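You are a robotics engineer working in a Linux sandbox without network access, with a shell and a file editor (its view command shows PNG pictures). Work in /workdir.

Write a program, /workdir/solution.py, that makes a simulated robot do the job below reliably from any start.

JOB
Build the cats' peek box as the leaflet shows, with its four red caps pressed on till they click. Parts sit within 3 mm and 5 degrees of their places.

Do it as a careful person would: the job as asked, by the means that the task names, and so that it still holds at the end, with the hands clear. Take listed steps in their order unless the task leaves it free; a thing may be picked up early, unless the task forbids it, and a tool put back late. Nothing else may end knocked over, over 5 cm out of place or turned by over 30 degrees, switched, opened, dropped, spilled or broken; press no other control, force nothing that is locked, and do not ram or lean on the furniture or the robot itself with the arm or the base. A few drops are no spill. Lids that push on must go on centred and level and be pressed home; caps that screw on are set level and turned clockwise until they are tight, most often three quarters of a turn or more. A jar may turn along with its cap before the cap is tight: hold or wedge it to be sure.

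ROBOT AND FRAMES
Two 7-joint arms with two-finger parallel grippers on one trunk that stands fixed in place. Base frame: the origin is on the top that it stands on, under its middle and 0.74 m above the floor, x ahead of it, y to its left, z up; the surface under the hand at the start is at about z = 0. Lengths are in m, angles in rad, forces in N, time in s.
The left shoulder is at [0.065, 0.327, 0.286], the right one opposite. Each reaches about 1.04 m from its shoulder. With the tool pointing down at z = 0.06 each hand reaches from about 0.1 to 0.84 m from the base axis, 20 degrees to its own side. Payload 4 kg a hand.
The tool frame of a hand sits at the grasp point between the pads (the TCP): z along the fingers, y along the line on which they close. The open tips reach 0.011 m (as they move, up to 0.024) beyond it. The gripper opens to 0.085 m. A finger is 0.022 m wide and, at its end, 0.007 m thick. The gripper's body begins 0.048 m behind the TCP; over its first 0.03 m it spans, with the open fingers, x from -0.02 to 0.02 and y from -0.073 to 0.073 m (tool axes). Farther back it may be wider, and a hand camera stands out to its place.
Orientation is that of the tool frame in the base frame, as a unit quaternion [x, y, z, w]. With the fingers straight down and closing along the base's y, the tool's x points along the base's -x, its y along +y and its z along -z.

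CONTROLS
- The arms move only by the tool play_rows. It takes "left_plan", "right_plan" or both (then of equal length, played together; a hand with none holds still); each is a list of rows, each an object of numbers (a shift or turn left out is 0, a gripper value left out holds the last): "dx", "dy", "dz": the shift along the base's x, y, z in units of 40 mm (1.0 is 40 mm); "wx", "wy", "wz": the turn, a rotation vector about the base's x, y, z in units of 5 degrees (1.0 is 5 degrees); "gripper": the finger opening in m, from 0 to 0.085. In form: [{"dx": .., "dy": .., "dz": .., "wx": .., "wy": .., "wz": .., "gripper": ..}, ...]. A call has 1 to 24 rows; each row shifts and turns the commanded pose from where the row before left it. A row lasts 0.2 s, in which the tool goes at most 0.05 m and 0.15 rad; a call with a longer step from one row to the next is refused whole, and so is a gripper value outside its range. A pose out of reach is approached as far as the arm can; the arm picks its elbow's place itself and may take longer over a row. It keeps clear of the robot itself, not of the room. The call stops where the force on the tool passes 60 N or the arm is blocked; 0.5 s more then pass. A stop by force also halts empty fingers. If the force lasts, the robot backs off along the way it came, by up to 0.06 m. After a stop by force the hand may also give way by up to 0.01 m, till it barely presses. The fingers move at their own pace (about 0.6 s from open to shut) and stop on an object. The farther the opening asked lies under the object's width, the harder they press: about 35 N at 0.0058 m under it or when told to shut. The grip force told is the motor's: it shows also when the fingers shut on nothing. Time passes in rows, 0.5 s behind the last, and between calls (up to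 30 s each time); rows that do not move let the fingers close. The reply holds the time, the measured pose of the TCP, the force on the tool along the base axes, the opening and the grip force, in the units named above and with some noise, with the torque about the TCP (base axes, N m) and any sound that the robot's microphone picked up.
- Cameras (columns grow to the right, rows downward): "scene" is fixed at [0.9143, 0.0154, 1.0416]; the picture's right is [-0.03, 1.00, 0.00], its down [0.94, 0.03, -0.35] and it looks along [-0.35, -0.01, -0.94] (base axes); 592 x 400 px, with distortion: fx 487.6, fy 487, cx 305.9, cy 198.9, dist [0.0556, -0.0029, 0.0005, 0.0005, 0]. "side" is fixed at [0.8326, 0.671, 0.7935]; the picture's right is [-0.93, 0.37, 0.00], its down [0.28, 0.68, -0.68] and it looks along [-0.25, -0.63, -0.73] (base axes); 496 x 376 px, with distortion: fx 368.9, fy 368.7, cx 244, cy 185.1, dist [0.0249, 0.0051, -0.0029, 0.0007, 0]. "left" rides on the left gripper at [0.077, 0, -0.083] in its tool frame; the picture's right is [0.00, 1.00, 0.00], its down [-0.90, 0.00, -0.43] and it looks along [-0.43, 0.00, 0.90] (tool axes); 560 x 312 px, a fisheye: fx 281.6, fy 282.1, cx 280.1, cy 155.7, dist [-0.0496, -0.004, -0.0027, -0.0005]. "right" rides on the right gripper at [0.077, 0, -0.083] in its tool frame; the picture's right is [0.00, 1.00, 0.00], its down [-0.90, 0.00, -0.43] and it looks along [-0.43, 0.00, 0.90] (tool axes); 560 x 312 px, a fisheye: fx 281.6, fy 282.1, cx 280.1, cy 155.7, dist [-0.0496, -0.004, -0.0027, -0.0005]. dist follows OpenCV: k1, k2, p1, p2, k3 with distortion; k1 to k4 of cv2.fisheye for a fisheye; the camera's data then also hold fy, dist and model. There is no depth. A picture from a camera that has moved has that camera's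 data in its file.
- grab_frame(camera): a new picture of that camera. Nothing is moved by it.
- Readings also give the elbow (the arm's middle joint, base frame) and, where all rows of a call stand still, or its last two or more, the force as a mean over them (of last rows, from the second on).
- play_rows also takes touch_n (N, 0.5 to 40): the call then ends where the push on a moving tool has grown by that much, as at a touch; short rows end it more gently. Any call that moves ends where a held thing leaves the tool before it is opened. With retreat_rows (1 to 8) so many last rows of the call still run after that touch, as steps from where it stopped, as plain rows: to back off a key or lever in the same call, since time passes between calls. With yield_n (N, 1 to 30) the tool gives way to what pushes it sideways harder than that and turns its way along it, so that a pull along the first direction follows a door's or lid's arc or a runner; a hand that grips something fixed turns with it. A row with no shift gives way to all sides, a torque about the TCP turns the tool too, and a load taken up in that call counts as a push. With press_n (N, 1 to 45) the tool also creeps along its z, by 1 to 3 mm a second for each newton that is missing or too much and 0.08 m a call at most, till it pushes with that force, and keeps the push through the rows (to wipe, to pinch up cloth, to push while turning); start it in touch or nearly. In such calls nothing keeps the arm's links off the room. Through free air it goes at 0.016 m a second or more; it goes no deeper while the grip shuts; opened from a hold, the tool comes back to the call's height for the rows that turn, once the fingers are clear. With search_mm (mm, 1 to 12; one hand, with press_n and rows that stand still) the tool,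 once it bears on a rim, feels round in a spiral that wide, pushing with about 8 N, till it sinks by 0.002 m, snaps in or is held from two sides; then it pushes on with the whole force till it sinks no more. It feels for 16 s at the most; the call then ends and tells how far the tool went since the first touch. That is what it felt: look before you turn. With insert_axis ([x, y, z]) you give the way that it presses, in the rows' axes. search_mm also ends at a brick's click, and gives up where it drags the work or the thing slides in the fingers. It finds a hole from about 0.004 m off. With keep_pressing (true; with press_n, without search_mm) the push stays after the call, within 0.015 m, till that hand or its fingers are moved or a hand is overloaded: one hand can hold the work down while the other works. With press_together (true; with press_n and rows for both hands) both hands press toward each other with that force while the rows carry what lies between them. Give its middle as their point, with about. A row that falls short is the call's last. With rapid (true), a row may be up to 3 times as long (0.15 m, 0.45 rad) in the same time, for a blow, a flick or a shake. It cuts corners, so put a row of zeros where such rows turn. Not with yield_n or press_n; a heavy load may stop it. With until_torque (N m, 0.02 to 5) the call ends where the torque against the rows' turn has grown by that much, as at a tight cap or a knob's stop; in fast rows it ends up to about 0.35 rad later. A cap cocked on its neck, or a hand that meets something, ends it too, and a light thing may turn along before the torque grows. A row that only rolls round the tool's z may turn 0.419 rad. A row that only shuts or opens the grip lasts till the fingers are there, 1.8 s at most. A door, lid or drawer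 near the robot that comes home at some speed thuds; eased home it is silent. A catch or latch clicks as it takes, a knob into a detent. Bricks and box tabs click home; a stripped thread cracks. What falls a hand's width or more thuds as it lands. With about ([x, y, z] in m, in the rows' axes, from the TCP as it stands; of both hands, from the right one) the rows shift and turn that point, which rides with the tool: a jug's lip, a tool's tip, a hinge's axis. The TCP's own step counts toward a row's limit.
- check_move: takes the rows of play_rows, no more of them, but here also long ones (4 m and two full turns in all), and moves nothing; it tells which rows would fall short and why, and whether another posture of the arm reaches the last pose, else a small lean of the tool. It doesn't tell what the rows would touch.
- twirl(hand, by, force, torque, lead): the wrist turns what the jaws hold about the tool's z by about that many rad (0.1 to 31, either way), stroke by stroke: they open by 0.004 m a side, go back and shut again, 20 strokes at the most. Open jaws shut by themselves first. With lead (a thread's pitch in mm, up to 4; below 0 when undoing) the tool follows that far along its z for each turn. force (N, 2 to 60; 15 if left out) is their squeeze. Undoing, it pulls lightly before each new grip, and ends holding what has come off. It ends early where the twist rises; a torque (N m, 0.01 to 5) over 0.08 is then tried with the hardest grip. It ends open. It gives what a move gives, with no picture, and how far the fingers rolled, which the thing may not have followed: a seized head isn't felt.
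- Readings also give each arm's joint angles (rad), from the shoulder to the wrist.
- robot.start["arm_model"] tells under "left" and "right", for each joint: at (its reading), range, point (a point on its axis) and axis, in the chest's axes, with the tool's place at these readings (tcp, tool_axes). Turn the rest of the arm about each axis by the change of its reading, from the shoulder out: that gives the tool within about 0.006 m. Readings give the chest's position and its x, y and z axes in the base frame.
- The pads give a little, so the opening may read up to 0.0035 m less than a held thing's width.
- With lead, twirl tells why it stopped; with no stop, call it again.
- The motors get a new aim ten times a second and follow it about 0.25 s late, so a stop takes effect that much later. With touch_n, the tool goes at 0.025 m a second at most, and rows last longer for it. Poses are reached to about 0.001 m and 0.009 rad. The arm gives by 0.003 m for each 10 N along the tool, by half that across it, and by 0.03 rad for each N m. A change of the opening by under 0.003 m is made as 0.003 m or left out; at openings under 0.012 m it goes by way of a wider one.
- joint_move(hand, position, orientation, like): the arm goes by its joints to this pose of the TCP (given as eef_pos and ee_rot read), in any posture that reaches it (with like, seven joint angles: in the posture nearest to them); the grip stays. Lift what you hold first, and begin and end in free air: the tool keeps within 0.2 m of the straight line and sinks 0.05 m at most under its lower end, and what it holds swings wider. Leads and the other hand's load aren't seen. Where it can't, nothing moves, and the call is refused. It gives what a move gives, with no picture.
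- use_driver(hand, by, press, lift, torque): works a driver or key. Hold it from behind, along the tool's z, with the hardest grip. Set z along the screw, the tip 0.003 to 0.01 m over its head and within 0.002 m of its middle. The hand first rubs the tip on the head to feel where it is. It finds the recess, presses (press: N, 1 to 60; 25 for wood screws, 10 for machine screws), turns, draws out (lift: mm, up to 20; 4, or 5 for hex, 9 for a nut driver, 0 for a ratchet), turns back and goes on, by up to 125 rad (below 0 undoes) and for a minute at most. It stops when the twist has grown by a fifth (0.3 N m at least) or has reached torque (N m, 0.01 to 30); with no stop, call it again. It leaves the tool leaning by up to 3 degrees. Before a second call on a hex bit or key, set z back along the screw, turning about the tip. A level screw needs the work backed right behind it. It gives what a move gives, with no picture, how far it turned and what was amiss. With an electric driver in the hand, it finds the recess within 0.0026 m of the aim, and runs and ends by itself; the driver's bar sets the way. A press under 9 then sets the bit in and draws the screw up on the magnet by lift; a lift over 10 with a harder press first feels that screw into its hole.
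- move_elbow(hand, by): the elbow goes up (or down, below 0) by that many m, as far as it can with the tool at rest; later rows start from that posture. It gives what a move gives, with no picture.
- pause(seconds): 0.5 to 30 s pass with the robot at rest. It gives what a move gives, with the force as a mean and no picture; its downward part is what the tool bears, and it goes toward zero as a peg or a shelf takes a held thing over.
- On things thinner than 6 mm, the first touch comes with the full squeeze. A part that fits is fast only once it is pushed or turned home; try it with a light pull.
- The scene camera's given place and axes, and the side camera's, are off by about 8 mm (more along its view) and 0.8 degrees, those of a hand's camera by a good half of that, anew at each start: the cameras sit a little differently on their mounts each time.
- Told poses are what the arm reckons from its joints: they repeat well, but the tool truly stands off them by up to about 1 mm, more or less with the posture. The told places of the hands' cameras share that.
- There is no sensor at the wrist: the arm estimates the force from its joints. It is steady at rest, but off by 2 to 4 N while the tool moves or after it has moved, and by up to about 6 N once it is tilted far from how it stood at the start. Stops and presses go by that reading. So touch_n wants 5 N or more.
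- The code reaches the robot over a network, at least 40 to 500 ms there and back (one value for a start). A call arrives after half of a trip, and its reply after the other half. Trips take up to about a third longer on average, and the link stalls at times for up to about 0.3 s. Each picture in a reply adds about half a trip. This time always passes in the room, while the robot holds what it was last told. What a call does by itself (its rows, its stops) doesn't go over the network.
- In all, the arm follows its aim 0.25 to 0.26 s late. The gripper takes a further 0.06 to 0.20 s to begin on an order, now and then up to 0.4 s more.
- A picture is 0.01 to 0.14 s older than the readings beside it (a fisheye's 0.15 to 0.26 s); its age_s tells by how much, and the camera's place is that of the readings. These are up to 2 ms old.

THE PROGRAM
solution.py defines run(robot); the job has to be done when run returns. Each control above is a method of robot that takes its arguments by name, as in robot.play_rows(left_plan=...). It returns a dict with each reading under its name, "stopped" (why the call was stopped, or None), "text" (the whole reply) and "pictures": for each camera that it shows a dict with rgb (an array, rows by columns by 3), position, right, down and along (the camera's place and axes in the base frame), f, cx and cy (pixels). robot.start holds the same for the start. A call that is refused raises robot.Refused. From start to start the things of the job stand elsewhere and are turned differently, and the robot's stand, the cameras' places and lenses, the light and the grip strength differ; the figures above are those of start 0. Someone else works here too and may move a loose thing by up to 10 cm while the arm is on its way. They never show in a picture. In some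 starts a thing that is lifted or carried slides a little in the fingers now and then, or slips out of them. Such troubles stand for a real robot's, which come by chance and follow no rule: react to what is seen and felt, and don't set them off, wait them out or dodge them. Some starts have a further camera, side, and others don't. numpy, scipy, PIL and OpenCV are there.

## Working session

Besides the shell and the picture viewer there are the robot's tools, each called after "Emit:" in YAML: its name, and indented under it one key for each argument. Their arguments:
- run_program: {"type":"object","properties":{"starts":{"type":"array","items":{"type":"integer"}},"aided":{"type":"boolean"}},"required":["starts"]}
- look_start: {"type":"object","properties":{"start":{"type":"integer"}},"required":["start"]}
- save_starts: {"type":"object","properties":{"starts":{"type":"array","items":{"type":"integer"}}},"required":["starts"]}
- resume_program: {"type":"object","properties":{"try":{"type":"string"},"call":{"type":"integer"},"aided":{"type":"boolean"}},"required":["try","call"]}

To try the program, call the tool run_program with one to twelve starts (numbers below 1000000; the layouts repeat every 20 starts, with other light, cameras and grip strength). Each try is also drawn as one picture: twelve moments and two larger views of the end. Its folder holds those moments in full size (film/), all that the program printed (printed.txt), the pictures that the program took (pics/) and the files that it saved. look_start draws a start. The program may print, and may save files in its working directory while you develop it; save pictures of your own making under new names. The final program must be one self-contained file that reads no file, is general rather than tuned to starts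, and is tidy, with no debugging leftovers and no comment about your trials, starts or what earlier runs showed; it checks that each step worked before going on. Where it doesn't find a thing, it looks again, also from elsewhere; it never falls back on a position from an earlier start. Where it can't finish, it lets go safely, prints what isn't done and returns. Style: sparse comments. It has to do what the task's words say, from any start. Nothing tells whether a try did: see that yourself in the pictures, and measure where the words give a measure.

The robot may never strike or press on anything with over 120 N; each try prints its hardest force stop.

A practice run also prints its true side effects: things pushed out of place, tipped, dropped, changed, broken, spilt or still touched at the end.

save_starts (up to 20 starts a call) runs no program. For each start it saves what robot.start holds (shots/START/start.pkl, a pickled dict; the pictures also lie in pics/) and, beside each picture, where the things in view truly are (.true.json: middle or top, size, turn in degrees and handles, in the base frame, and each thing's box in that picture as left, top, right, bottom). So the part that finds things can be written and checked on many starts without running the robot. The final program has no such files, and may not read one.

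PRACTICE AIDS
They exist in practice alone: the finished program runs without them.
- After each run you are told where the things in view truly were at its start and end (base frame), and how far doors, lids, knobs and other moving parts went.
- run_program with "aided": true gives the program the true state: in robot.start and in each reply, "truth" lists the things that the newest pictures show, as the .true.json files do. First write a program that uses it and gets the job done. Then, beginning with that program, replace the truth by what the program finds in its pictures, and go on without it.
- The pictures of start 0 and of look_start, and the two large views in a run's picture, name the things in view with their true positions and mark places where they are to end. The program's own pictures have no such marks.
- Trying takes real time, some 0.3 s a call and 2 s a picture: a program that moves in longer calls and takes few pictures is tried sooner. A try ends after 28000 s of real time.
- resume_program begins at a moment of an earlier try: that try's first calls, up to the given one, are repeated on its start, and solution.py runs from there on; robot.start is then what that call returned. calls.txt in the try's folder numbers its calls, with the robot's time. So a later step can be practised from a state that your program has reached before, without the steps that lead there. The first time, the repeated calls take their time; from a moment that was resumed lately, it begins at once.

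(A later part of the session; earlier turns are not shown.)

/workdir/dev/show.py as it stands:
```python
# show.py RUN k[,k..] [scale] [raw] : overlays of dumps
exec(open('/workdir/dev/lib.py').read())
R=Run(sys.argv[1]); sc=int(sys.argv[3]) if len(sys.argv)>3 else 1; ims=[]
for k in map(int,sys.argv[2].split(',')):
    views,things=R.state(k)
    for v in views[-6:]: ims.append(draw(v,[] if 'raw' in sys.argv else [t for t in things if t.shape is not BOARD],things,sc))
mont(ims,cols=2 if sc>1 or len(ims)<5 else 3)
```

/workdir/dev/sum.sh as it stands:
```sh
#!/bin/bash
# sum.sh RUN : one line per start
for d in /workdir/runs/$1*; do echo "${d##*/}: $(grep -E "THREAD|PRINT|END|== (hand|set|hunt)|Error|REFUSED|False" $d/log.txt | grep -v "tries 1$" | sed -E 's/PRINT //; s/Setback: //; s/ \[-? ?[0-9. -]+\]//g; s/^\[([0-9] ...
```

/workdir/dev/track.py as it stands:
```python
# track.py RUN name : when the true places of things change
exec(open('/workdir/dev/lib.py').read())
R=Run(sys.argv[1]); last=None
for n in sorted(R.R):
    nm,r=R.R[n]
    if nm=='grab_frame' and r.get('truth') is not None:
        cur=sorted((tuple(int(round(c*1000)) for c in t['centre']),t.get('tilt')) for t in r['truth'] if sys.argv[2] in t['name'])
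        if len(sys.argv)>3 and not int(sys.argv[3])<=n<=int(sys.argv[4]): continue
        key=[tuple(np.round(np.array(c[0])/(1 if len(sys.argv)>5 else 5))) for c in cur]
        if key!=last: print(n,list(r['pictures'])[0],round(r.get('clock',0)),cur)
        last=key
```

Emit:
run_program:
  starts: [340,341,342,343,344,345,346,347,348,349]
  aided: true

```text
start 340: the program ran to its end; ended at 1177 s after 722 calls; force stops 0; side effects: none; picture: runs/037_start340/film.png
truly, at the start (base frame, m): corner post middle [0.635, -0.305, 0.053], turned -180.0 degrees; corner post middle [0.635, -0.239, 0.053], turned 90.0 degrees; corner post middle [0.612, -0.367, 0.042], turned -70.0 degrees; corner post middle [0.635, -0.107, 0.053], turned -180.0 degrees; long wall middle [0.455, 0.355, 0.038], turned 90.0 degrees; short wall middle [0.555, 0.355, 0.039], turned 90.0 degrees; long wall middle [0.405, 0.355, 0.038], turned 90.0 degrees; short wall middle [0.505, 0.355, 0.039], turned 90.0 degrees; long divider middle [0.655, 0.355, 0.04], turned 90.0 degrees; short divider middle [0.605, 0.355, 0.041], turned 90.0 degrees; peek box lid middle [0.465, -0.205, 0.033], turned 90.0 degrees; post cap middle [0.648, -0.01, 0.02], turned 90.0 degrees; post cap middle [0.648, 0.05, 0.02], turned 90.0 degrees; post cap middle [0.648, 0.11, 0.02], turned 90.0 degrees; post cap middle [0.648, 0.17, 0.02], turned 90.0 degrees; peek box floor middle [0.5, 0.08, 0.018], turned 90.0 degrees
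truly, at the end (base frame, m): corner post middle [0.434, -0.017, 0.057], turned 0.0 degrees; corner post middle [0.433, 0.177, 0.057], turned -90.0 degrees; corner post middle [0.568, 0.177, 0.057], turned -180.0 degrees; corner post middle [0.568, -0.017, 0.057], turned 90.0 degrees; long wall middle [0.434, 0.08, 0.054], turned -90.0 degrees; short wall middle [0.501, 0.177, 0.055], turned -180.0 degrees; long wall middle [0.568, 0.08, 0.054], turned 90.0 degrees; short wall middle [0.501, -0.017, 0.055], turned 0.0 degrees; long divider middle [0.501, 0.08, 0.052], turned 90.0 degrees; short divider middle [0.501, 0.08, 0.053], turned 0.0 degrees; peek box lid middle [0.5, 0.08, 0.099], turned 90.0 degrees; post cap middle [0.434, -0.017, 0.1], turned 89.0 degrees; post cap middle [0.568, 0.177, 0.1], turned 91.0 degrees; post cap middle [0.568, -0.017, 0.1], turned -3.0 degrees; post cap middle [0.433, 0.177, 0.1], turned -38.0 degrees; tea towel middle [0.75, -0.701, 0.142], its own corners [[0.917, -0.815, 0.14], [0.915, -0.811, 0.142], [0.909, -0.812, 0.143], [0.904, -0.812, 0.146]], 27% lying open

start 341: the program ran to its end; ended at 1668 s after 794 calls; force stops 0; side effects: none; picture: runs/037_start341/film.png
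truly, at the start (base frame, m): corner post middle [0.628, -0.369, 0.042], turned 157.0 degrees; corner post middle [0.595, -0.404, 0.013], turned -159.0 degrees; corner post middle [0.524, -0.404, 0.013], turned 165.0 degrees; corner post middle [0.635, -0.107, 0.053], turned -180.0 degrees; long wall middle [0.455, 0.355, 0.038], turned 90.0 degrees; short wall middle [0.555, 0.355, 0.039], turned 90.0 degrees; long wall middle [0.405, 0.355, 0.038], turned 90.0 degrees; short wall middle [0.505, 0.355, 0.039], turned 90.0 degrees; long divider middle [0.655, 0.355, 0.04], turned 90.0 degrees; short divider middle [0.605, 0.355, 0.041], turned 90.0 degrees; peek box lid middle [0.465, -0.205, 0.033], turned 90.0 degrees; post cap middle [0.648, -0.01, 0.02], turned 90.0 degrees; post cap middle [0.686, -0.125, 0.02], turned 55.0 degrees; post cap middle [0.648, 0.11, 0.02], turned 90.0 degrees; post cap middle [0.691, 0.082, 0.02], turned 68.0 degrees; peek box floor middle [0.5, 0.08, 0.018], turned 90.0 degrees
truly, at the end (base frame, m): corner post middle [0.435, -0.016, 0.057], turned 0.0 degrees; corner post middle [0.568, 0.178, 0.057], turned 179.0 degrees; corner post middle [0.568, -0.016, 0.057], turned 90.0 degrees; corner post middle [0.434, 0.178, 0.057], turned -90.0 degrees; long wall middle [0.568, 0.081, 0.054], turned 90.0 degrees; short wall middle [0.501, 0.178, 0.055], turned -180.0 degrees; long wall middle [0.435, 0.081, 0.054], turned 90.0 degrees; short wall middle [0.502, -0.016, 0.055], turned 0.0 degrees; long divider middle [0.502, 0.081, 0.052], turned 90.0 degrees; short divider middle [0.502, 0.081, 0.053], turned -180.0 degrees; peek box lid middle [0.501, 0.081, 0.099], turned 90.0 degrees; post cap middle [0.568, -0.016,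 0.1], turned -26.0 degrees; post cap middle [0.435, -0.016, 0.1], turned 33.0 degrees; post cap middle [0.568, 0.178, 0.1], turned 110.0 degrees; post cap middle [0.434, 0.178, 0.1], turned 176.0 degrees; tea towel middle [0.75, -0.701, 0.142], its own corners [[0.917, -0.815, 0.14], [0.915, -0.811, 0.142], [0.909, -0.812, 0.143], [0.904, -0.812, 0.146]], 27% lying open

start 342: the program ran to its end; ended at 1755 s after 899 calls; force stops 0; side effects: none; picture: runs/037_start342/film.png
truly, at the start (base frame, m): corner post middle [0.635, -0.305, 0.053], turned -180.0 degrees; corner post middle [0.635, -0.239, 0.053], turned 90.0 degrees; corner post middle [0.635, -0.173, 0.053], turned 0.0 degrees; corner post middle [0.635, -0.107, 0.053], turned -180.0 degrees; long wall middle [0.455, 0.355, 0.038], turned 90.0 degrees; short wall middle [0.555, 0.355, 0.039], turned 90.0 degrees; long wall middle [0.405, 0.355, 0.038], turned 90.0 degrees; short wall middle [0.505, 0.355, 0.039], turned 90.0 degrees; long divider middle [0.655, 0.355, 0.04], turned 90.0 degrees; short divider middle [0.605, 0.355, 0.041], turned 90.0 degrees; peek box lid middle [0.465, -0.205, 0.033], turned 90.0 degrees; post cap middle [0.711, -0.124, 0.015], turned -93.0 degrees; post cap middle [0.648, 0.05, 0.02], turned 90.0 degrees; post cap middle [0.648, 0.11, 0.02], turned 90.0 degrees; post cap middle [0.712, 0.343, 0.014], turned 132.0 degrees; peek box floor middle [0.5, 0.08, 0.018], turned 90.0 degrees
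truly, at the end (base frame, m): corner post middle [0.435, 0.177, 0.057], turned -90.0 degrees; corner post middle [0.569, 0.177, 0.057], turned 180.0 degrees; corner post middle [0.568, -0.017, 0.057], turned 90.0 degrees; corner post middle [0.434, -0.017, 0.057], turned 0.0 degrees; long wall middle [0.569, 0.08, 0.055], turned 90.0 degrees; short wall middle [0.502, 0.177, 0.055], turned 0.0 degrees; long wall middle [0.435, 0.08, 0.054], turned 90.0 degrees; short wall middle [0.502, -0.017, 0.055], turned 0.0 degrees; long divider middle [0.501, 0.08, 0.052], turned -90.0 degrees; short divider middle [0.501, 0.08, 0.053], turned 0.0 degrees; peek box lid middle [0.502, 0.08, 0.099], turned 90.0 degrees; post cap middle [0.569, 0.177, 0.1], turned -13.0 degrees; post cap middle [0.568, -0.017, 0.1], turned 154.0 degrees; post cap middle [0.434, -0.017, 0.1], turned 67.0 degrees; post cap middle [0.435, 0.177, 0.1], turned 160.0 degrees; tea towel middle [0.75, -0.701, 0.142], its own corners [[0.917, -0.815, 0.14], [0.915, -0.811, 0.142], [0.909, -0.812, 0.143], [0.904, -0.812, 0.146]], 27% lying open

start 343: the program ran to its end; ended at 1379 s after 790 calls; force stops 0; side effects: none; picture: runs/037_start343/film.png
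truly, at the start (base frame, m): corner post middle [0.613, -0.47, 0.042], turned 134.0 degrees; corner post middle [0.679, -0.439, 0.052], turned -148.0 degrees; corner post middle [0.635, -0.273, 0.053], turned 0.0 degrees; corner post middle [0.677, -0.22, 0.052], turned 134.0 degrees; long wall middle [0.455, 0.255, 0.038], turned 90.0 degrees; short wall middle [0.555, 0.255, 0.039], turned 90.0 degrees; long wall middle [0.405, 0.255, 0.038], turned 90.0 degrees; short wall middle [0.505, 0.255, 0.039], turned 90.0 degrees; long divider middle [0.655, 0.255, 0.04], turned 90.0 degrees; short divider middle [0.605, 0.255, 0.041], turned 90.0 degrees; peek box lid middle [0.465, -0.305, 0.033], turned 90.0 degrees; post cap middle [0.648, -0.11, 0.02], turned 90.0 degrees; post cap middle [0.713, -0.028, 0.014], turned 26.0 degrees; post cap middle [0.526, 0.124, 0.02], turned -84.0 degrees; post cap middle [0.648, 0.07, 0.02], turned 90.0 degrees; peek box leaflet middle [0.227, 0.073, 0.133], turned 91.0 degrees
truly, at the end (base frame, m): corner post middle [0.568, -0.117, 0.057], turned 90.0 degrees; corner post middle [0.568, 0.077, 0.057], turned -180.0 degrees; corner post middle [0.434, -0.117, 0.057], turned 0.0 degrees; corner post middle [0.433, 0.077, 0.057], turned -90.0 degrees; long wall middle [0.568, -0.02, 0.054], turned -90.0 degrees; short wall middle [0.501, -0.117, 0.055], turned -180.0 degrees; long wall middle [0.434, -0.021, 0.054], turned 90.0 degrees; short wall middle [0.501, 0.077, 0.055], turned -180.0 degrees; long divider middle [0.501, -0.02, 0.052], turned 90.0 degrees; short divider middle [0.501, -0.02, 0.053], turned -180.0 degrees; peek box lid middle [0.5, -0.02, 0.099], turned 90.0 degrees; post cap middle [0.434, -0.117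, 0.1], turned 121.0 degrees; post cap middle [0.568, -0.117, 0.1], turned 29.0 degrees; post cap middle [0.433, 0.077, 0.1], turned -98.0 degrees; post cap middle [0.568, 0.077, 0.1], turned 153.0 degrees

start 344: the program ran to its end; ended at 1783 s after 901 calls; force stops 0; side effects: none; picture: runs/037_start344/film.png
truly, at the start (base frame, m): corner post middle [0.544, -0.404, 0.013], turned 161.0 degrees; corner post middle [0.635, -0.239, 0.053], turned 90.0 degrees; corner post middle [0.635, -0.173, 0.053], turned 0.0 degrees; corner post middle [0.635, -0.107, 0.053], turned -180.0 degrees; long wall middle [0.455, 0.355, 0.038], turned 90.0 degrees; short wall middle [0.555, 0.355, 0.039], turned 90.0 degrees; long wall middle [0.405, 0.355, 0.038], turned 90.0 degrees; short wall middle [0.505, 0.355, 0.039], turned 90.0 degrees; long divider middle [0.655, 0.355, 0.04], turned 90.0 degrees; short divider middle [0.605, 0.355, 0.041], turned 90.0 degrees; peek box lid middle [0.465, -0.205, 0.033], turned 90.0 degrees; post cap middle [0.648, -0.01, 0.02], turned 90.0 degrees; post cap middle [0.633, 0.072, 0.02], turned -89.0 degrees; post cap middle [0.648, 0.11, 0.02], turned 90.0 degrees; post cap middle [0.648, 0.17, 0.02], turned 90.0 degrees; peek box leaflet middle [0.238, 0.021, 0.133], turned 88.0 degrees
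truly, at the end (base frame, m): corner post middle [0.568, 0.178, 0.057], turned 180.0 degrees; corner post middle [0.434, -0.016, 0.057], turned 1.0 degrees; corner post middle [0.568, -0.016, 0.057], turned 90.0 degrees; corner post middle [0.434, 0.178, 0.057], turned -90.0 degrees; long wall middle [0.568, 0.081, 0.054], turned -90.0 degrees; short wall middle [0.502, -0.016, 0.055], turned 0.0 degrees; long wall middle [0.434, 0.081, 0.054], turned 90.0 degrees; short wall middle [0.501, 0.178, 0.055], turned 0.0 degrees; long divider middle [0.501, 0.081, 0.052], turned -90.0 degrees; short divider middle [0.501, 0.081, 0.053], turned 180.0 degrees; peek box lid middle [0.501, 0.081, 0.099], turned 90.0 degrees; post cap middle [0.434, -0.016, 0.1], turned 15.0 degrees; post cap middle [0.568, 0.178, 0.1], turned -4.0 degrees; post cap middle [0.434, 0.178, 0.1], turned -119.0 degrees; post cap middle [0.568, -0.016, 0.1], turned 170.0 degrees; tea towel middle [0.75, -0.701, 0.142], its own corners [[0.917, -0.815, 0.14], [0.915, -0.811, 0.142], [0.909, -0.812, 0.143], [0.904, -0.812, 0.146]], 27% lying open

start 345: the program ran to its end; ended at 1301 s after 756 calls; force stops 0; side effects: none; picture: runs/037_start345/film.png
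truly, at the start (base frame, m): corner post middle [0.572, -0.519, 0.013], turned 164.0 degrees; corner post middle [0.635, -0.339, 0.053], turned 90.0 degrees; corner post middle [0.635, -0.273, 0.053], turned 0.0 degrees; corner post middle [0.593, -0.221, 0.052], turned -97.0 degrees; long wall middle [0.455, 0.255, 0.038], turned 90.0 degrees; short wall middle [0.555, 0.255, 0.039], turned 90.0 degrees; long wall middle [0.405, 0.255, 0.038], turned 90.0 degrees; short wall middle [0.505, 0.255, 0.039], turned 90.0 degrees; long divider middle [0.655, 0.255, 0.04], turned 90.0 degrees; short divider middle [0.605, 0.255, 0.041], turned 90.0 degrees; peek box lid middle [0.465, -0.305, 0.033], turned 90.0 degrees; post cap middle [0.648, -0.11, 0.02], turned 90.0 degrees; post cap middle [0.502, 0.147, 0.02], turned -112.0 degrees; post cap middle [0.648, 0.01, 0.02], turned 90.0 degrees; post cap middle [0.648, 0.07, 0.02], turned 90.0 degrees; peek box floor middle [0.5, -0.02, 0.018], turned 90.0 degrees
truly, at the end (base frame, m): corner post middle [0.567, 0.077, 0.057], turned 180.0 degrees; corner post middle [0.433, -0.117, 0.057], turned 0.0 degrees; corner post middle [0.568, -0.117, 0.057], turned 90.0 degrees; corner post middle [0.434, 0.077, 0.057], turned -90.0 degrees; long wall middle [0.568, -0.02, 0.054], turned -90.0 degrees; short wall middle [0.501, -0.117, 0.055], turned 0.0 degrees; long wall middle [0.433, -0.02, 0.054], turned -90.0 degrees; short wall middle [0.501, 0.077, 0.055], turned -180.0 degrees; long divider middle [0.5, -0.02, 0.052], turned 90.0 degrees; short divider middle [0.501, -0.02, 0.053], turned -180.0 degrees; peek box lid middle [0.5, -0.02, 0.099], turned 90.0 degrees; post cap middle [0.568, -0.117, 0.1],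 turned 108.0 degrees; post cap middle [0.567, 0.077, 0.1], turned 155.0 degrees; post cap middle [0.434, 0.077, 0.1], turned 18.0 degrees; post cap middle [0.433, -0.117, 0.1], turned 14.0 degrees

start 346: the program ran to its end; ended at 1594 s after 758 calls; force stops 0; side effects: none; picture: runs/037_start346/film.png
truly, at the start (base frame, m): corner post middle [0.582, -0.325, 0.042], turned -102.0 degrees; corner post middle [0.693, -0.374, 0.013], turned -174.0 degrees; corner post middle [0.645, -0.37, 0.013], turned -172.0 degrees; corner post middle [0.635, -0.057, 0.053], turned -180.0 degrees; long wall middle [0.455, 0.405, 0.038], turned 90.0 degrees; short wall middle [0.555, 0.405, 0.039], turned 90.0 degrees; long wall middle [0.405, 0.405, 0.038], turned 90.0 degrees; short wall middle [0.505, 0.405, 0.039], turned 90.0 degrees; long divider middle [0.655, 0.405, 0.04], turned 90.0 degrees; short divider middle [0.605, 0.405, 0.041], turned 90.0 degrees; peek box lid middle [0.465, -0.155, 0.033], turned 90.0 degrees; post cap middle [0.648, 0.04, 0.02], turned 90.0 degrees; post cap middle [0.693, 0.138, 0.02], turned -175.0 degrees; post cap middle [0.648, 0.16, 0.02], turned 90.0 degrees; post cap middle [0.713, 0.177, 0.014], turned 2.0 degrees; peek box leaflet middle [0.207, 0.052, 0.133], turned 95.0 degrees
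truly, at the end (base frame, m): corner post middle [0.434, 0.034, 0.057], turned 1.0 degrees; corner post middle [0.568, 0.228, 0.057], turned -180.0 degrees; corner post middle [0.434, 0.228, 0.057], turned -90.0 degrees; corner post middle [0.568, 0.034, 0.057], turned 90.0 degrees; long wall middle [0.434, 0.131, 0.054], turned 90.0 degrees; short wall middle [0.501, 0.034, 0.055], turned 0.0 degrees; long wall middle [0.568, 0.131, 0.054], turned -90.0 degrees; short wall middle [0.501, 0.228, 0.055], turned -180.0 degrees; long divider middle [0.501, 0.131, 0.052], turned 90.0 degrees; short divider middle [0.501, 0.131, 0.053], turned 180.0 degrees; peek box lid middle [0.501, 0.131, 0.099], turned -90.0 degrees; post cap middle [0.434, 0.034, 0.1], turned 8.0 degrees; post cap middle [0.434, 0.228, 0.1], turned -75.0 degrees; post cap middle [0.568, 0.034, 0.1], turned 96.0 degrees; post cap middle [0.568, 0.228, 0.1], turned -82.0 degrees; tea towel middle [0.75, -0.651, 0.142], its own corners [[0.917, -0.765, 0.14], [0.915, -0.761, 0.142], [0.909, -0.762, 0.143], [0.904, -0.762, 0.146]], 27% lying open

start 347: the program ran to its end; ended at 1263 s after 717 calls; force stops 0; side effects: none; picture: runs/037_start347/film.png
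truly, at the start (base frame, m): corner post middle [0.635, -0.405, 0.053], turned -180.0 degrees; corner post middle [0.655, -0.465, 0.042], turned -95.0 degrees; corner post middle [0.635, -0.273, 0.053], turned 0.0 degrees; corner post middle [0.635, -0.207, 0.053], turned -180.0 degrees; long wall middle [0.455, 0.255, 0.038], turned 90.0 degrees; short wall middle [0.555, 0.255, 0.039], turned 90.0 degrees; long wall middle [0.405, 0.255, 0.038], turned 90.0 degrees; short wall middle [0.505, 0.255, 0.039], turned 90.0 degrees; long divider middle [0.655, 0.255, 0.04], turned 90.0 degrees; short divider middle [0.605, 0.255, 0.041], turned 90.0 degrees; peek box lid middle [0.465, -0.305, 0.033], turned 90.0 degrees; post cap middle [0.648, -0.11, 0.02], turned 90.0 degrees; post cap middle [0.681, -0.023, 0.02], turned -179.0 degrees; post cap middle [0.587, -0.23, 0.02], turned 115.0 degrees; post cap middle [0.648, 0.07, 0.02], turned 90.0 degrees; peek box floor middle [0.5, -0.02, 0.018], turned 90.0 degrees
truly, at the end (base frame, m): corner post middle [0.434, -0.116, 0.057], turned 0.0 degrees; corner post middle [0.567, 0.078, 0.057], turned 178.0 degrees; corner post middle [0.567, -0.116, 0.057], turned 89.0 degrees; corner post middle [0.433, 0.078, 0.057], turned -90.0 degrees; long wall middle [0.567, -0.019, 0.054], turned 90.0 degrees; short wall middle [0.5, -0.116, 0.055], turned -180.0 degrees; long wall middle [0.433, -0.019, 0.054], turned 90.0 degrees; short wall middle [0.5, 0.078, 0.055], turned -180.0 degrees; long divider middle [0.5, -0.019, 0.052], turned -90.0 degrees; short divider middle [0.5, -0.019, 0.053], turned -180.0 degrees; peek box lid middle [0.5, -0.019, 0.099], turned 90.0 degrees; post cap middle [0.433, 0.078,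 0.1], turned -61.0 degrees; post cap middle [0.567, -0.116, 0.1], turned 17.0 degrees; post cap middle [0.434, -0.116, 0.1], turned -169.0 degrees; post cap middle [0.567, 0.078, 0.1], turned 72.0 degrees

start 348: the program ran to its end; ended at 1810 s after 922 calls; force stops 0; side effects: none; picture: runs/037_start348/film.png
truly, at the start (base frame, m): corner post middle [0.568, -0.405, 0.013], turned -16.0 degrees; corner post middle [0.628, -0.371, 0.042], turned 86.0 degrees; corner post middle [0.635, -0.173, 0.053], turned 0.0 degrees; corner post middle [0.635, -0.107, 0.053], turned -180.0 degrees; long wall middle [0.455, 0.355, 0.038], turned 90.0 degrees; short wall middle [0.555, 0.355, 0.039], turned 90.0 degrees; long wall middle [0.405, 0.355, 0.038], turned 90.0 degrees; short wall middle [0.505, 0.355, 0.039], turned 90.0 degrees; long divider middle [0.655, 0.355, 0.04], turned 90.0 degrees; short divider middle [0.605, 0.355, 0.041], turned 90.0 degrees; peek box lid middle [0.465, -0.205, 0.033], turned 90.0 degrees; post cap middle [0.49, 0.264, 0.02], turned -93.0 degrees; post cap middle [0.648, 0.05, 0.02], turned 90.0 degrees; post cap middle [0.648, 0.11, 0.02], turned 90.0 degrees; post cap middle [0.648, 0.17, 0.02], turned 90.0 degrees; peek box leaflet middle [0.203, 0.008, 0.133], turned 85.0 degrees
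truly, at the end (base frame, m): corner post middle [0.568, 0.177, 0.057], turned -180.0 degrees; corner post middle [0.434, -0.017, 0.057], turned 0.0 degrees; corner post middle [0.568, -0.017, 0.057], turned 90.0 degrees; corner post middle [0.434, 0.176, 0.057], turned -90.0 degrees; long wall middle [0.568, 0.08, 0.054], turned -90.0 degrees; short wall middle [0.502, -0.017, 0.055], turned -180.0 degrees; long wall middle [0.434, 0.079, 0.054], turned 90.0 degrees; short wall middle [0.501, 0.177, 0.055], turned -180.0 degrees; long divider middle [0.501, 0.079, 0.052], turned -90.0 degrees; short divider middle [0.501, 0.079, 0.053], turned -180.0 degrees; peek box lid middle [0.501, 0.08, 0.099], turned 90.0 degrees; post cap middle [0.568, 0.177, 0.1], turned 9.0 degrees; post cap middle [0.434, -0.017, 0.1], turned 22.0 degrees; post cap middle [0.434, 0.176, 0.1], turned 177.0 degrees; post cap middle [0.568, -0.017, 0.1], turned -9.0 degrees; tea towel middle [0.75, -0.701, 0.142], its own corners [[0.917, -0.815, 0.14], [0.915, -0.811, 0.142], [0.909, -0.812, 0.143], [0.904, -0.812, 0.146]], 27% lying open

start 349: the program ran to its end; ended at 1368 s after 734 calls; force stops 0; side effects: none; picture: runs/037_start349/film.png
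truly, at the start (base frame, m): corner post middle [0.635, -0.405, 0.053], turned 180.0 degrees; corner post middle [0.616, -0.467, 0.042], turned 11.0 degrees; corner post middle [0.561, -0.473, 0.042], turned -44.0 degrees; corner post middle [0.635, -0.207, 0.053], turned 180.0 degrees; long wall middle [0.455, 0.255, 0.038], turned 90.0 degrees; short wall middle [0.555, 0.255, 0.039], turned 90.0 degrees; long wall middle [0.405, 0.255, 0.038], turned 90.0 degrees; short wall middle [0.505, 0.255, 0.039], turned 90.0 degrees; long divider middle [0.655, 0.255, 0.04], turned 90.0 degrees; short divider middle [0.605, 0.255, 0.041], turned 90.0 degrees; peek box lid middle [0.465, -0.305, 0.033], turned 90.0 degrees; post cap middle [0.648, -0.11, 0.02], turned 90.0 degrees; post cap middle [0.626, -0.031, 0.02], turned 6.0 degrees; post cap middle [0.733, 0.213, 0.01], turned -157.0 degrees; post cap middle [0.712, 0.185, 0.014], turned 142.0 degrees; peek box leaflet middle [0.207, 0.063, 0.133], turned 88.0 degrees
truly, at the end (base frame, m): corner post middle [0.568, 0.077, 0.057], turned -179.0 degrees; corner post middle [0.568, -0.116, 0.057], turned 90.0 degrees; corner post middle [0.434, -0.117, 0.057], turned 0.0 degrees; corner post middle [0.434, 0.077, 0.057], turned -90.0 degrees; long wall middle [0.568, -0.02, 0.054], turned -90.0 degrees; short wall middle [0.501, 0.077, 0.055], turned 180.0 degrees; long wall middle [0.434, -0.019, 0.054], turned -90.0 degrees; short wall middle [0.501, -0.117, 0.055], turned 180.0 degrees; long divider middle [0.501, -0.02, 0.052], turned 90.0 degrees; short divider middle [0.501, -0.02, 0.053], turned 180.0 degrees; peek box lid middle [0.501, -0.02, 0.099], turned 90.0 degrees; post cap middle [0.568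, -0.116, 0.1], turned 135.0 degrees; post cap middle [0.434, 0.077, 0.1], turned 13.0 degrees; post cap middle [0.434, -0.117, 0.1], turned 136.0 degrees; post cap middle [0.568, 0.077, 0.1], turned 152.0 degrees
```

```bash
cd /workdir; dev/sum.sh 037 30
```

```text
037_start340: 405 THREAD long wall 58 tries 2|722 The peek box is built.|722 END cpu 255 MB 332|
037_start341: 93 lost a long divider|107 == hunt long divider #16|293 == hand_over  #55|344 == hand_over  #65|794 The peek box is built.|794 END cpu 264 MB 332|
037_start342: 79 == hunt cap #11|349 sits post False misfit 2.0 lead -5 true[6.9 2.9 5. ] yaw180.0 tilt|462 lost a long wall|475 == hunt long wall #102|503 == hand_over  #108|611 THREAD short wall 58 tries 2|899 The peek box is built.|899 END cpu 315 MB 337|
037_start343: 302 THREAD post 12 tries 2|410 THREAD long wall 58 tries 2|693 the cap is not where it was|719 inspect cap False +3 0.13 -5 z[ 0.48 -0.03  0.88] yaw153 true[  5.|719 lost a cap|733 == hunt cap #169|790 The peek box is built.|790 END cpu 276 MB 338|
037_start344: 95 lost a long divider|108 == hunt long divider #16|320 == hand_over  #62|518 THREAD short wall 58 tries 2|751 the cap is not where it was|776 inspect cap False +3 0.05 -9 z[-0. -0.  1.] yaw-14 true[30.  68.4 |776 lost a cap|790 == hunt cap #176|825 inspect cap False +7 0.62 10 z[-0. -0.  1.] yaw36 true[-0.2  0.1  |825 lost a cap|842 == hunt cap #186|901 The peek box is built.|901 END cpu 295 MB 332|
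037_start345: 288 == hand_over  #57|488 THREAD short wall 58 tries 2|634 THREAD cap 9 tries 2|756 The peek box is built.|756 END cpu 266 MB 332|
037_start346: 215 THREAD post 12 tries 3|257 == hand_over  #54|308 == hand_over  #64|758 The peek box is built.|758 END cpu 265 MB 340|
037_start347: 717 The peek box is built.|717 END cpu 253 MB 345|
037_start348: 160 THREAD short divider 4 tries 2|262 the post is not to be made out in the hand|262 == set_down  #52|326 == hand_over  #64|375 REFUSED joint_move it found no way there; nothing moved|375 a move was refused: it found no way there; nothing moved|411 REFUSED joint_move it found no way there; nothing moved|411 a move was refused: it found no way there; nothing moved|446 == hand_over  #94|541 THREAD long wall 58 tries 2|920 The peek box is built.|920 END cpu 310 MB 337|
037_start349: 686 == hand_over  #152|734 The peek box is built.|734 END cpu 251 MB 331|
```

```bash
cd /workdir; grep -vE "sits|register" runs/037_start348/log.txt | awk -F'[][ ]' '($2>=235 && $2<=270) || ($2>=368 && $2<=448)' | cut -c1-260; echo; grep -vE "sits|register" runs/037_start344/log.txt | awk -F'[][ ]' '($2>=790 && $2<=870)' | cut -c1-200
```

```text
[235 472]       lower 14.0 [0. 0.] [-0.3  0.7 13.5  0.3 -0.2  0.4] [1.9, -0.7, -1.0]
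[236 475]       lower 4.5 [0. 0.] [ 0.1  0.2  4.7  0.   0.  -0.2] [-0.4, 3.4, -0.3]
[238 475] gauge [0.55 0.71 0.84] inhand [-0.9  0.3  1.1 -0.2  0.1 -0.3] floor [ 0.3  0.3 -0.  -0. ] obs [ 0.2 -0.9 -0.3] err [-0.5 -0.1  3.8  0.  -0.  -0.1] #46
[238 475] THREAD post 12 tries 1
[239 478]       lower -1.8 [0. 0.] [ 0.1 -0.4  0.1 -0.1 -0.  -0.1] [-1.1, 1.7, 2.5]
[241 478] gauge [0.58 0.67 0.84] inhand [-1.2  0.4  1.4 -0.2  0.2 -0.4] floor [-0.4 -0.1 -0.2 -0. ] obs [-0.2 -1.1 -0.2] err [ 0.2 -0.4 -0.  -0.1 -0.1  0. ] #47
[245 483] == add post #49
[245 483] PLAN post 0.0 [ 628 -371    0] z[-0.  0.  1.] yaw87 seat [-97.  67.   5.] right [ 0  0 66] z[ 0.  0. -1.] yaw-90 lean 0 0 cpu 0.3 #50
[250 494] take right err [0.41 0.02 0.01 0.1  0.06 0.12] true[-0.3  0.  -0.1] yaw86.0 tilt0
[251 496]    width 0.026 30.4 [1.5, 1.6, -1.8]
[262 524] gauge [0.23 0.41 0.81] inhand [ 0.4 -0.  -0.1 -0.3 -0.1 -0. ] floor [ 0.2  0.4  0.1 -0. ] obs [ 0.3 -0.2  0.2] err [-0.5  0.1 29.6  0.4  0.1  0.4] #51
[262 524] PRINT Setback: the post is not to be made out in the hand
[262 524] == set_down  #52
[269 548]     play_rows stopped in row 5 (right hand): touch
[370 770] == add post #72
[370 770] PLAN post 4.24 [224 331  13] z[ 1. -0.  0.] yaw-90 seat [-97.  67.   5.] right [  0 -19  23] z[0.   0.97 0.26] yaw-90 left [ 0  0 66] z[ 0.  0. -1.] yaw180 lean 15 0 cpu 1.5 #73
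[373 778] check right hand would fall short: row 13, 14, 15, 16 (row 13: the arm would meet the other arm; short by 0.012 m and 0.122 rad; no clear posture reaches the last pose from here; it does with the tool turned by [0.244, 0.0, 0.07] rad about the base a
[374 778] check right hand would fall short: row 13, 14, 15, 16 (row 13: the arm would meet the other arm; short by 0.012 m and 0.122 rad; no clear posture reaches the last pose from here; it does with the tool turned by [0.244, 0.0, 0.07] rad about the base a
[375 780] REFUSED joint_move it found no way there; nothing moved
[375 780] PRINT Setback: a move was refused: it found no way there; nothing moved
[375 780] == review  #74
[390 813] == add post #80
[400 833] cand post [((0.61), [267, 331, 13]), ((0.61), [267, 331, 13]), ((0.61), [267, 331, 13])] #81
[406 852] inspect post True +4 0.64 29 [224 331  13] z[ 1. -0.  0.] yaw-90 true[ 0.4 -0.  -0.1] yaw-90.0 tilt90 #82
[406 852] PLAN post 4.25 [224 331  13] z[ 1. -0.  0.] yaw-90 seat [-97.  67.   5.] right [  0 -19  23] z[0.   0.97 0.26] yaw90 left [ 0  0 66] z[ 0.  0. -1.] yaw180 lean 15 0 cpu 1.2 #83
[409 860] check right hand would fall short: row 20, 21 (row 20: the arm would meet the other arm; short by 0.053 m and 0.07 rad; no clear posture reaches the last pose from here; it does with the tool turned by [0.175, 0.192, 0.052] rad about the base axes)
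[410 860] check right hand would fall short: row 20, 21 (row 20: the arm would meet the other arm; short by 0.053 m and 0.07 rad; no clear posture reaches the last pose from here; it does with the tool turned by [0.175, 0.192, 0.052] rad about the base axes)
[411 862] REFUSED joint_move it found no way there; nothing moved
[411 862] PRINT Setback: a move was refused: it found no way there; nothing moved
[411 862] == review  #84
[426 891] == add post #90
[436 913] cand post [((0.67), [267, 331, 13]), ((0.67), [267, 331, 13]), ((0.67), [267, 331, 13])] #91
[439 924] inspect post True +4 0.68 28 [224 331  13] z[1. 0. 0.] yaw-90 true[ 0.3  0.3 -0.4] yaw-90.0 tilt90 #92
[439 924] PLAN post 4.36 [224 331  13] z[1. 0. 0.] yaw-90 seat [-97.  67.   5.] left [  0 -19  33] z[ 0.    0.97 -0.26] yaw90 right [ 0  0 76] z[ 0.  0. -1.] yaw90 lean 15 0 cpu 0.6 #93
[444 934] take left err [ 0.15  0.2   0.55 -0.07 -0.27 -0.26] true[ 0.1  0.4 -0.6] yaw-90.0 tilt90
[445 935]    width 0.0256 31.0 [0.2, -1.0, -0.1]
[446 937] == hand_over  #94

[790 1557] == hunt cap #176
[804 1586] cand cap [((0.77), [663, 141, 19]), ((0.77), [663, 141, 19])] #177
[804 1586] inspect cap True +0 0.75 22 [663 141   9] z[-0. -0.  1.] yaw36 true[-0.2  0.1  1.6] yaw-90.0 tilt0 #178
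[804 1586] == add cap #179
[825 1617] inspect cap False +7 0.62 10 [663 141   9] z[-0. -0.  1.] yaw36 true[-0.2  0.1  1.6] yaw-90.0 tilt0 #180
[825 1617] PRINT Setback: lost a cap
[825 1617] == review  #181
[842 1654] == hunt cap #186
[856 1683] cand cap [((0.81), [663, 141, 19]), ((0.81), [663, 141, 19])] #187
[856 1683] inspect cap True +0 0.81 31 [663 141  10] z[-0. -0.  1.] yaw63 true[ 0.  -0.3  1.2] yaw-90.0 tilt0 #188
[856 1683] == add cap #189
[863 1704] inspect cap True +2 0.82 20 [663 141  10] z[ 0. -0.  1.] yaw63 true[ 0.  -0.5  1. ] yaw-90.0 tilt0 #190
[863 1704] PLAN cap 0.82 [663 141  10] z[ 0. -0.  1.] yaw63 seat [ 97. -67.  80.] left [ 0  0 31] z[ 0.  0. -1.] yaw-60 lean 0 0 cpu 0.7 #191
[868 1716] take left err [ 0.37  0.17 -0.3  -0.11 -0.23 -0.18] true[0.5 0.1 0.9] yaw-90.0 tilt0
[869 1717]    width 0.024 37.7 [0.1, -0.2, 1.2]
```

```bash
cd /workdir && python3 dev/show.py 037_start348 51 2 && cp v.png v1.png && python3 dev/show.py 037_start344 180 1 && python3 dev/track.py 037_start348 post 249 272 | cut -c1-200; grep -n "def slides" -A32 src/d_search.py
```

```text
258 right 0 [((431, -22, 67), 36), ((433, 177, 57), 0), ((490, 264, 20), 0), ((567, -17, 57), 0), ((568, -405, 13), 90), ((648, 50, 20), 0), ((648, 110, 20), 0), ((648, 170, 20), 0)]
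164:def slides(views, part, scene):
165-    """The likeliest poses of a held part that may have slid and swung between the pads, or spun on its knob."""
166-    shape, edges, poses = part.shape, EdgeField(views, scene), part.local[None]
167-    for copies, size, blur, kept, room in ((3000, 1, 2.0, 30, 0.004), (40, 0.25, 1.0, 5, 0.002)):
168-        poses = np.repeat(poses, copies, 0)
169-        jolts = RANDOM.normal(size=(len(poses), 7)) * RANDOM.uniform(0.05, 1, (len(poses), 1)) * size
170-        slips = jolts[:, :6] * sigma(7, 0.3, 9, 0.3, 16, 0.3)
171-        spins = jolts[:, 6:] * EZ * math.radians(8) * (shape is LID)
172-        poses = pose(slips[:, :3], rot(slips[:, 3:])) @ poses @ pose(R=rot(spins))
173-        scores = edges.scores(shape, views[0].tools[part.parent] @ poses, blur, 120)
174-        poses = poses[distinct(shape, poses, scores, kept, room)]
175-    return poses
176-
177-
178-def lookalikes(shape, T):
179-    """The poses in which a part fills the same space but differs in its details."""
180-    if shape is POST:
181-        about = np.array([0, 0, 0.0405])
182-        turns = [turn(EX, flip) @ turn(EZ, 90 * k) for flip in (0, 180) for k in range(4)]
183-    elif shape is CAP:
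184-        about = shape.middle
185-        turns = [turn(EZ, 360 * k / count) @ turn(EX, 30 * ring)
186-                 for ring, count in enumerate((1, 6, 10, 12, 10, 6, 1)) for k in range(count)]
187-    else:
188-        about = shape.middle
189-        turns = [np.eye(3)] + [turn(EX, 180)] * (shape in (LONG_DIVIDER, SHORT_DIVIDER))
190-    return [T @ pose(about - R @ about, R) for R in turns]
191-
192-
193-def merit(views, thing, scene):
194-    share, seen = support(views, thing, scene)
195-    return (share - 0.4) * seen
196-
```

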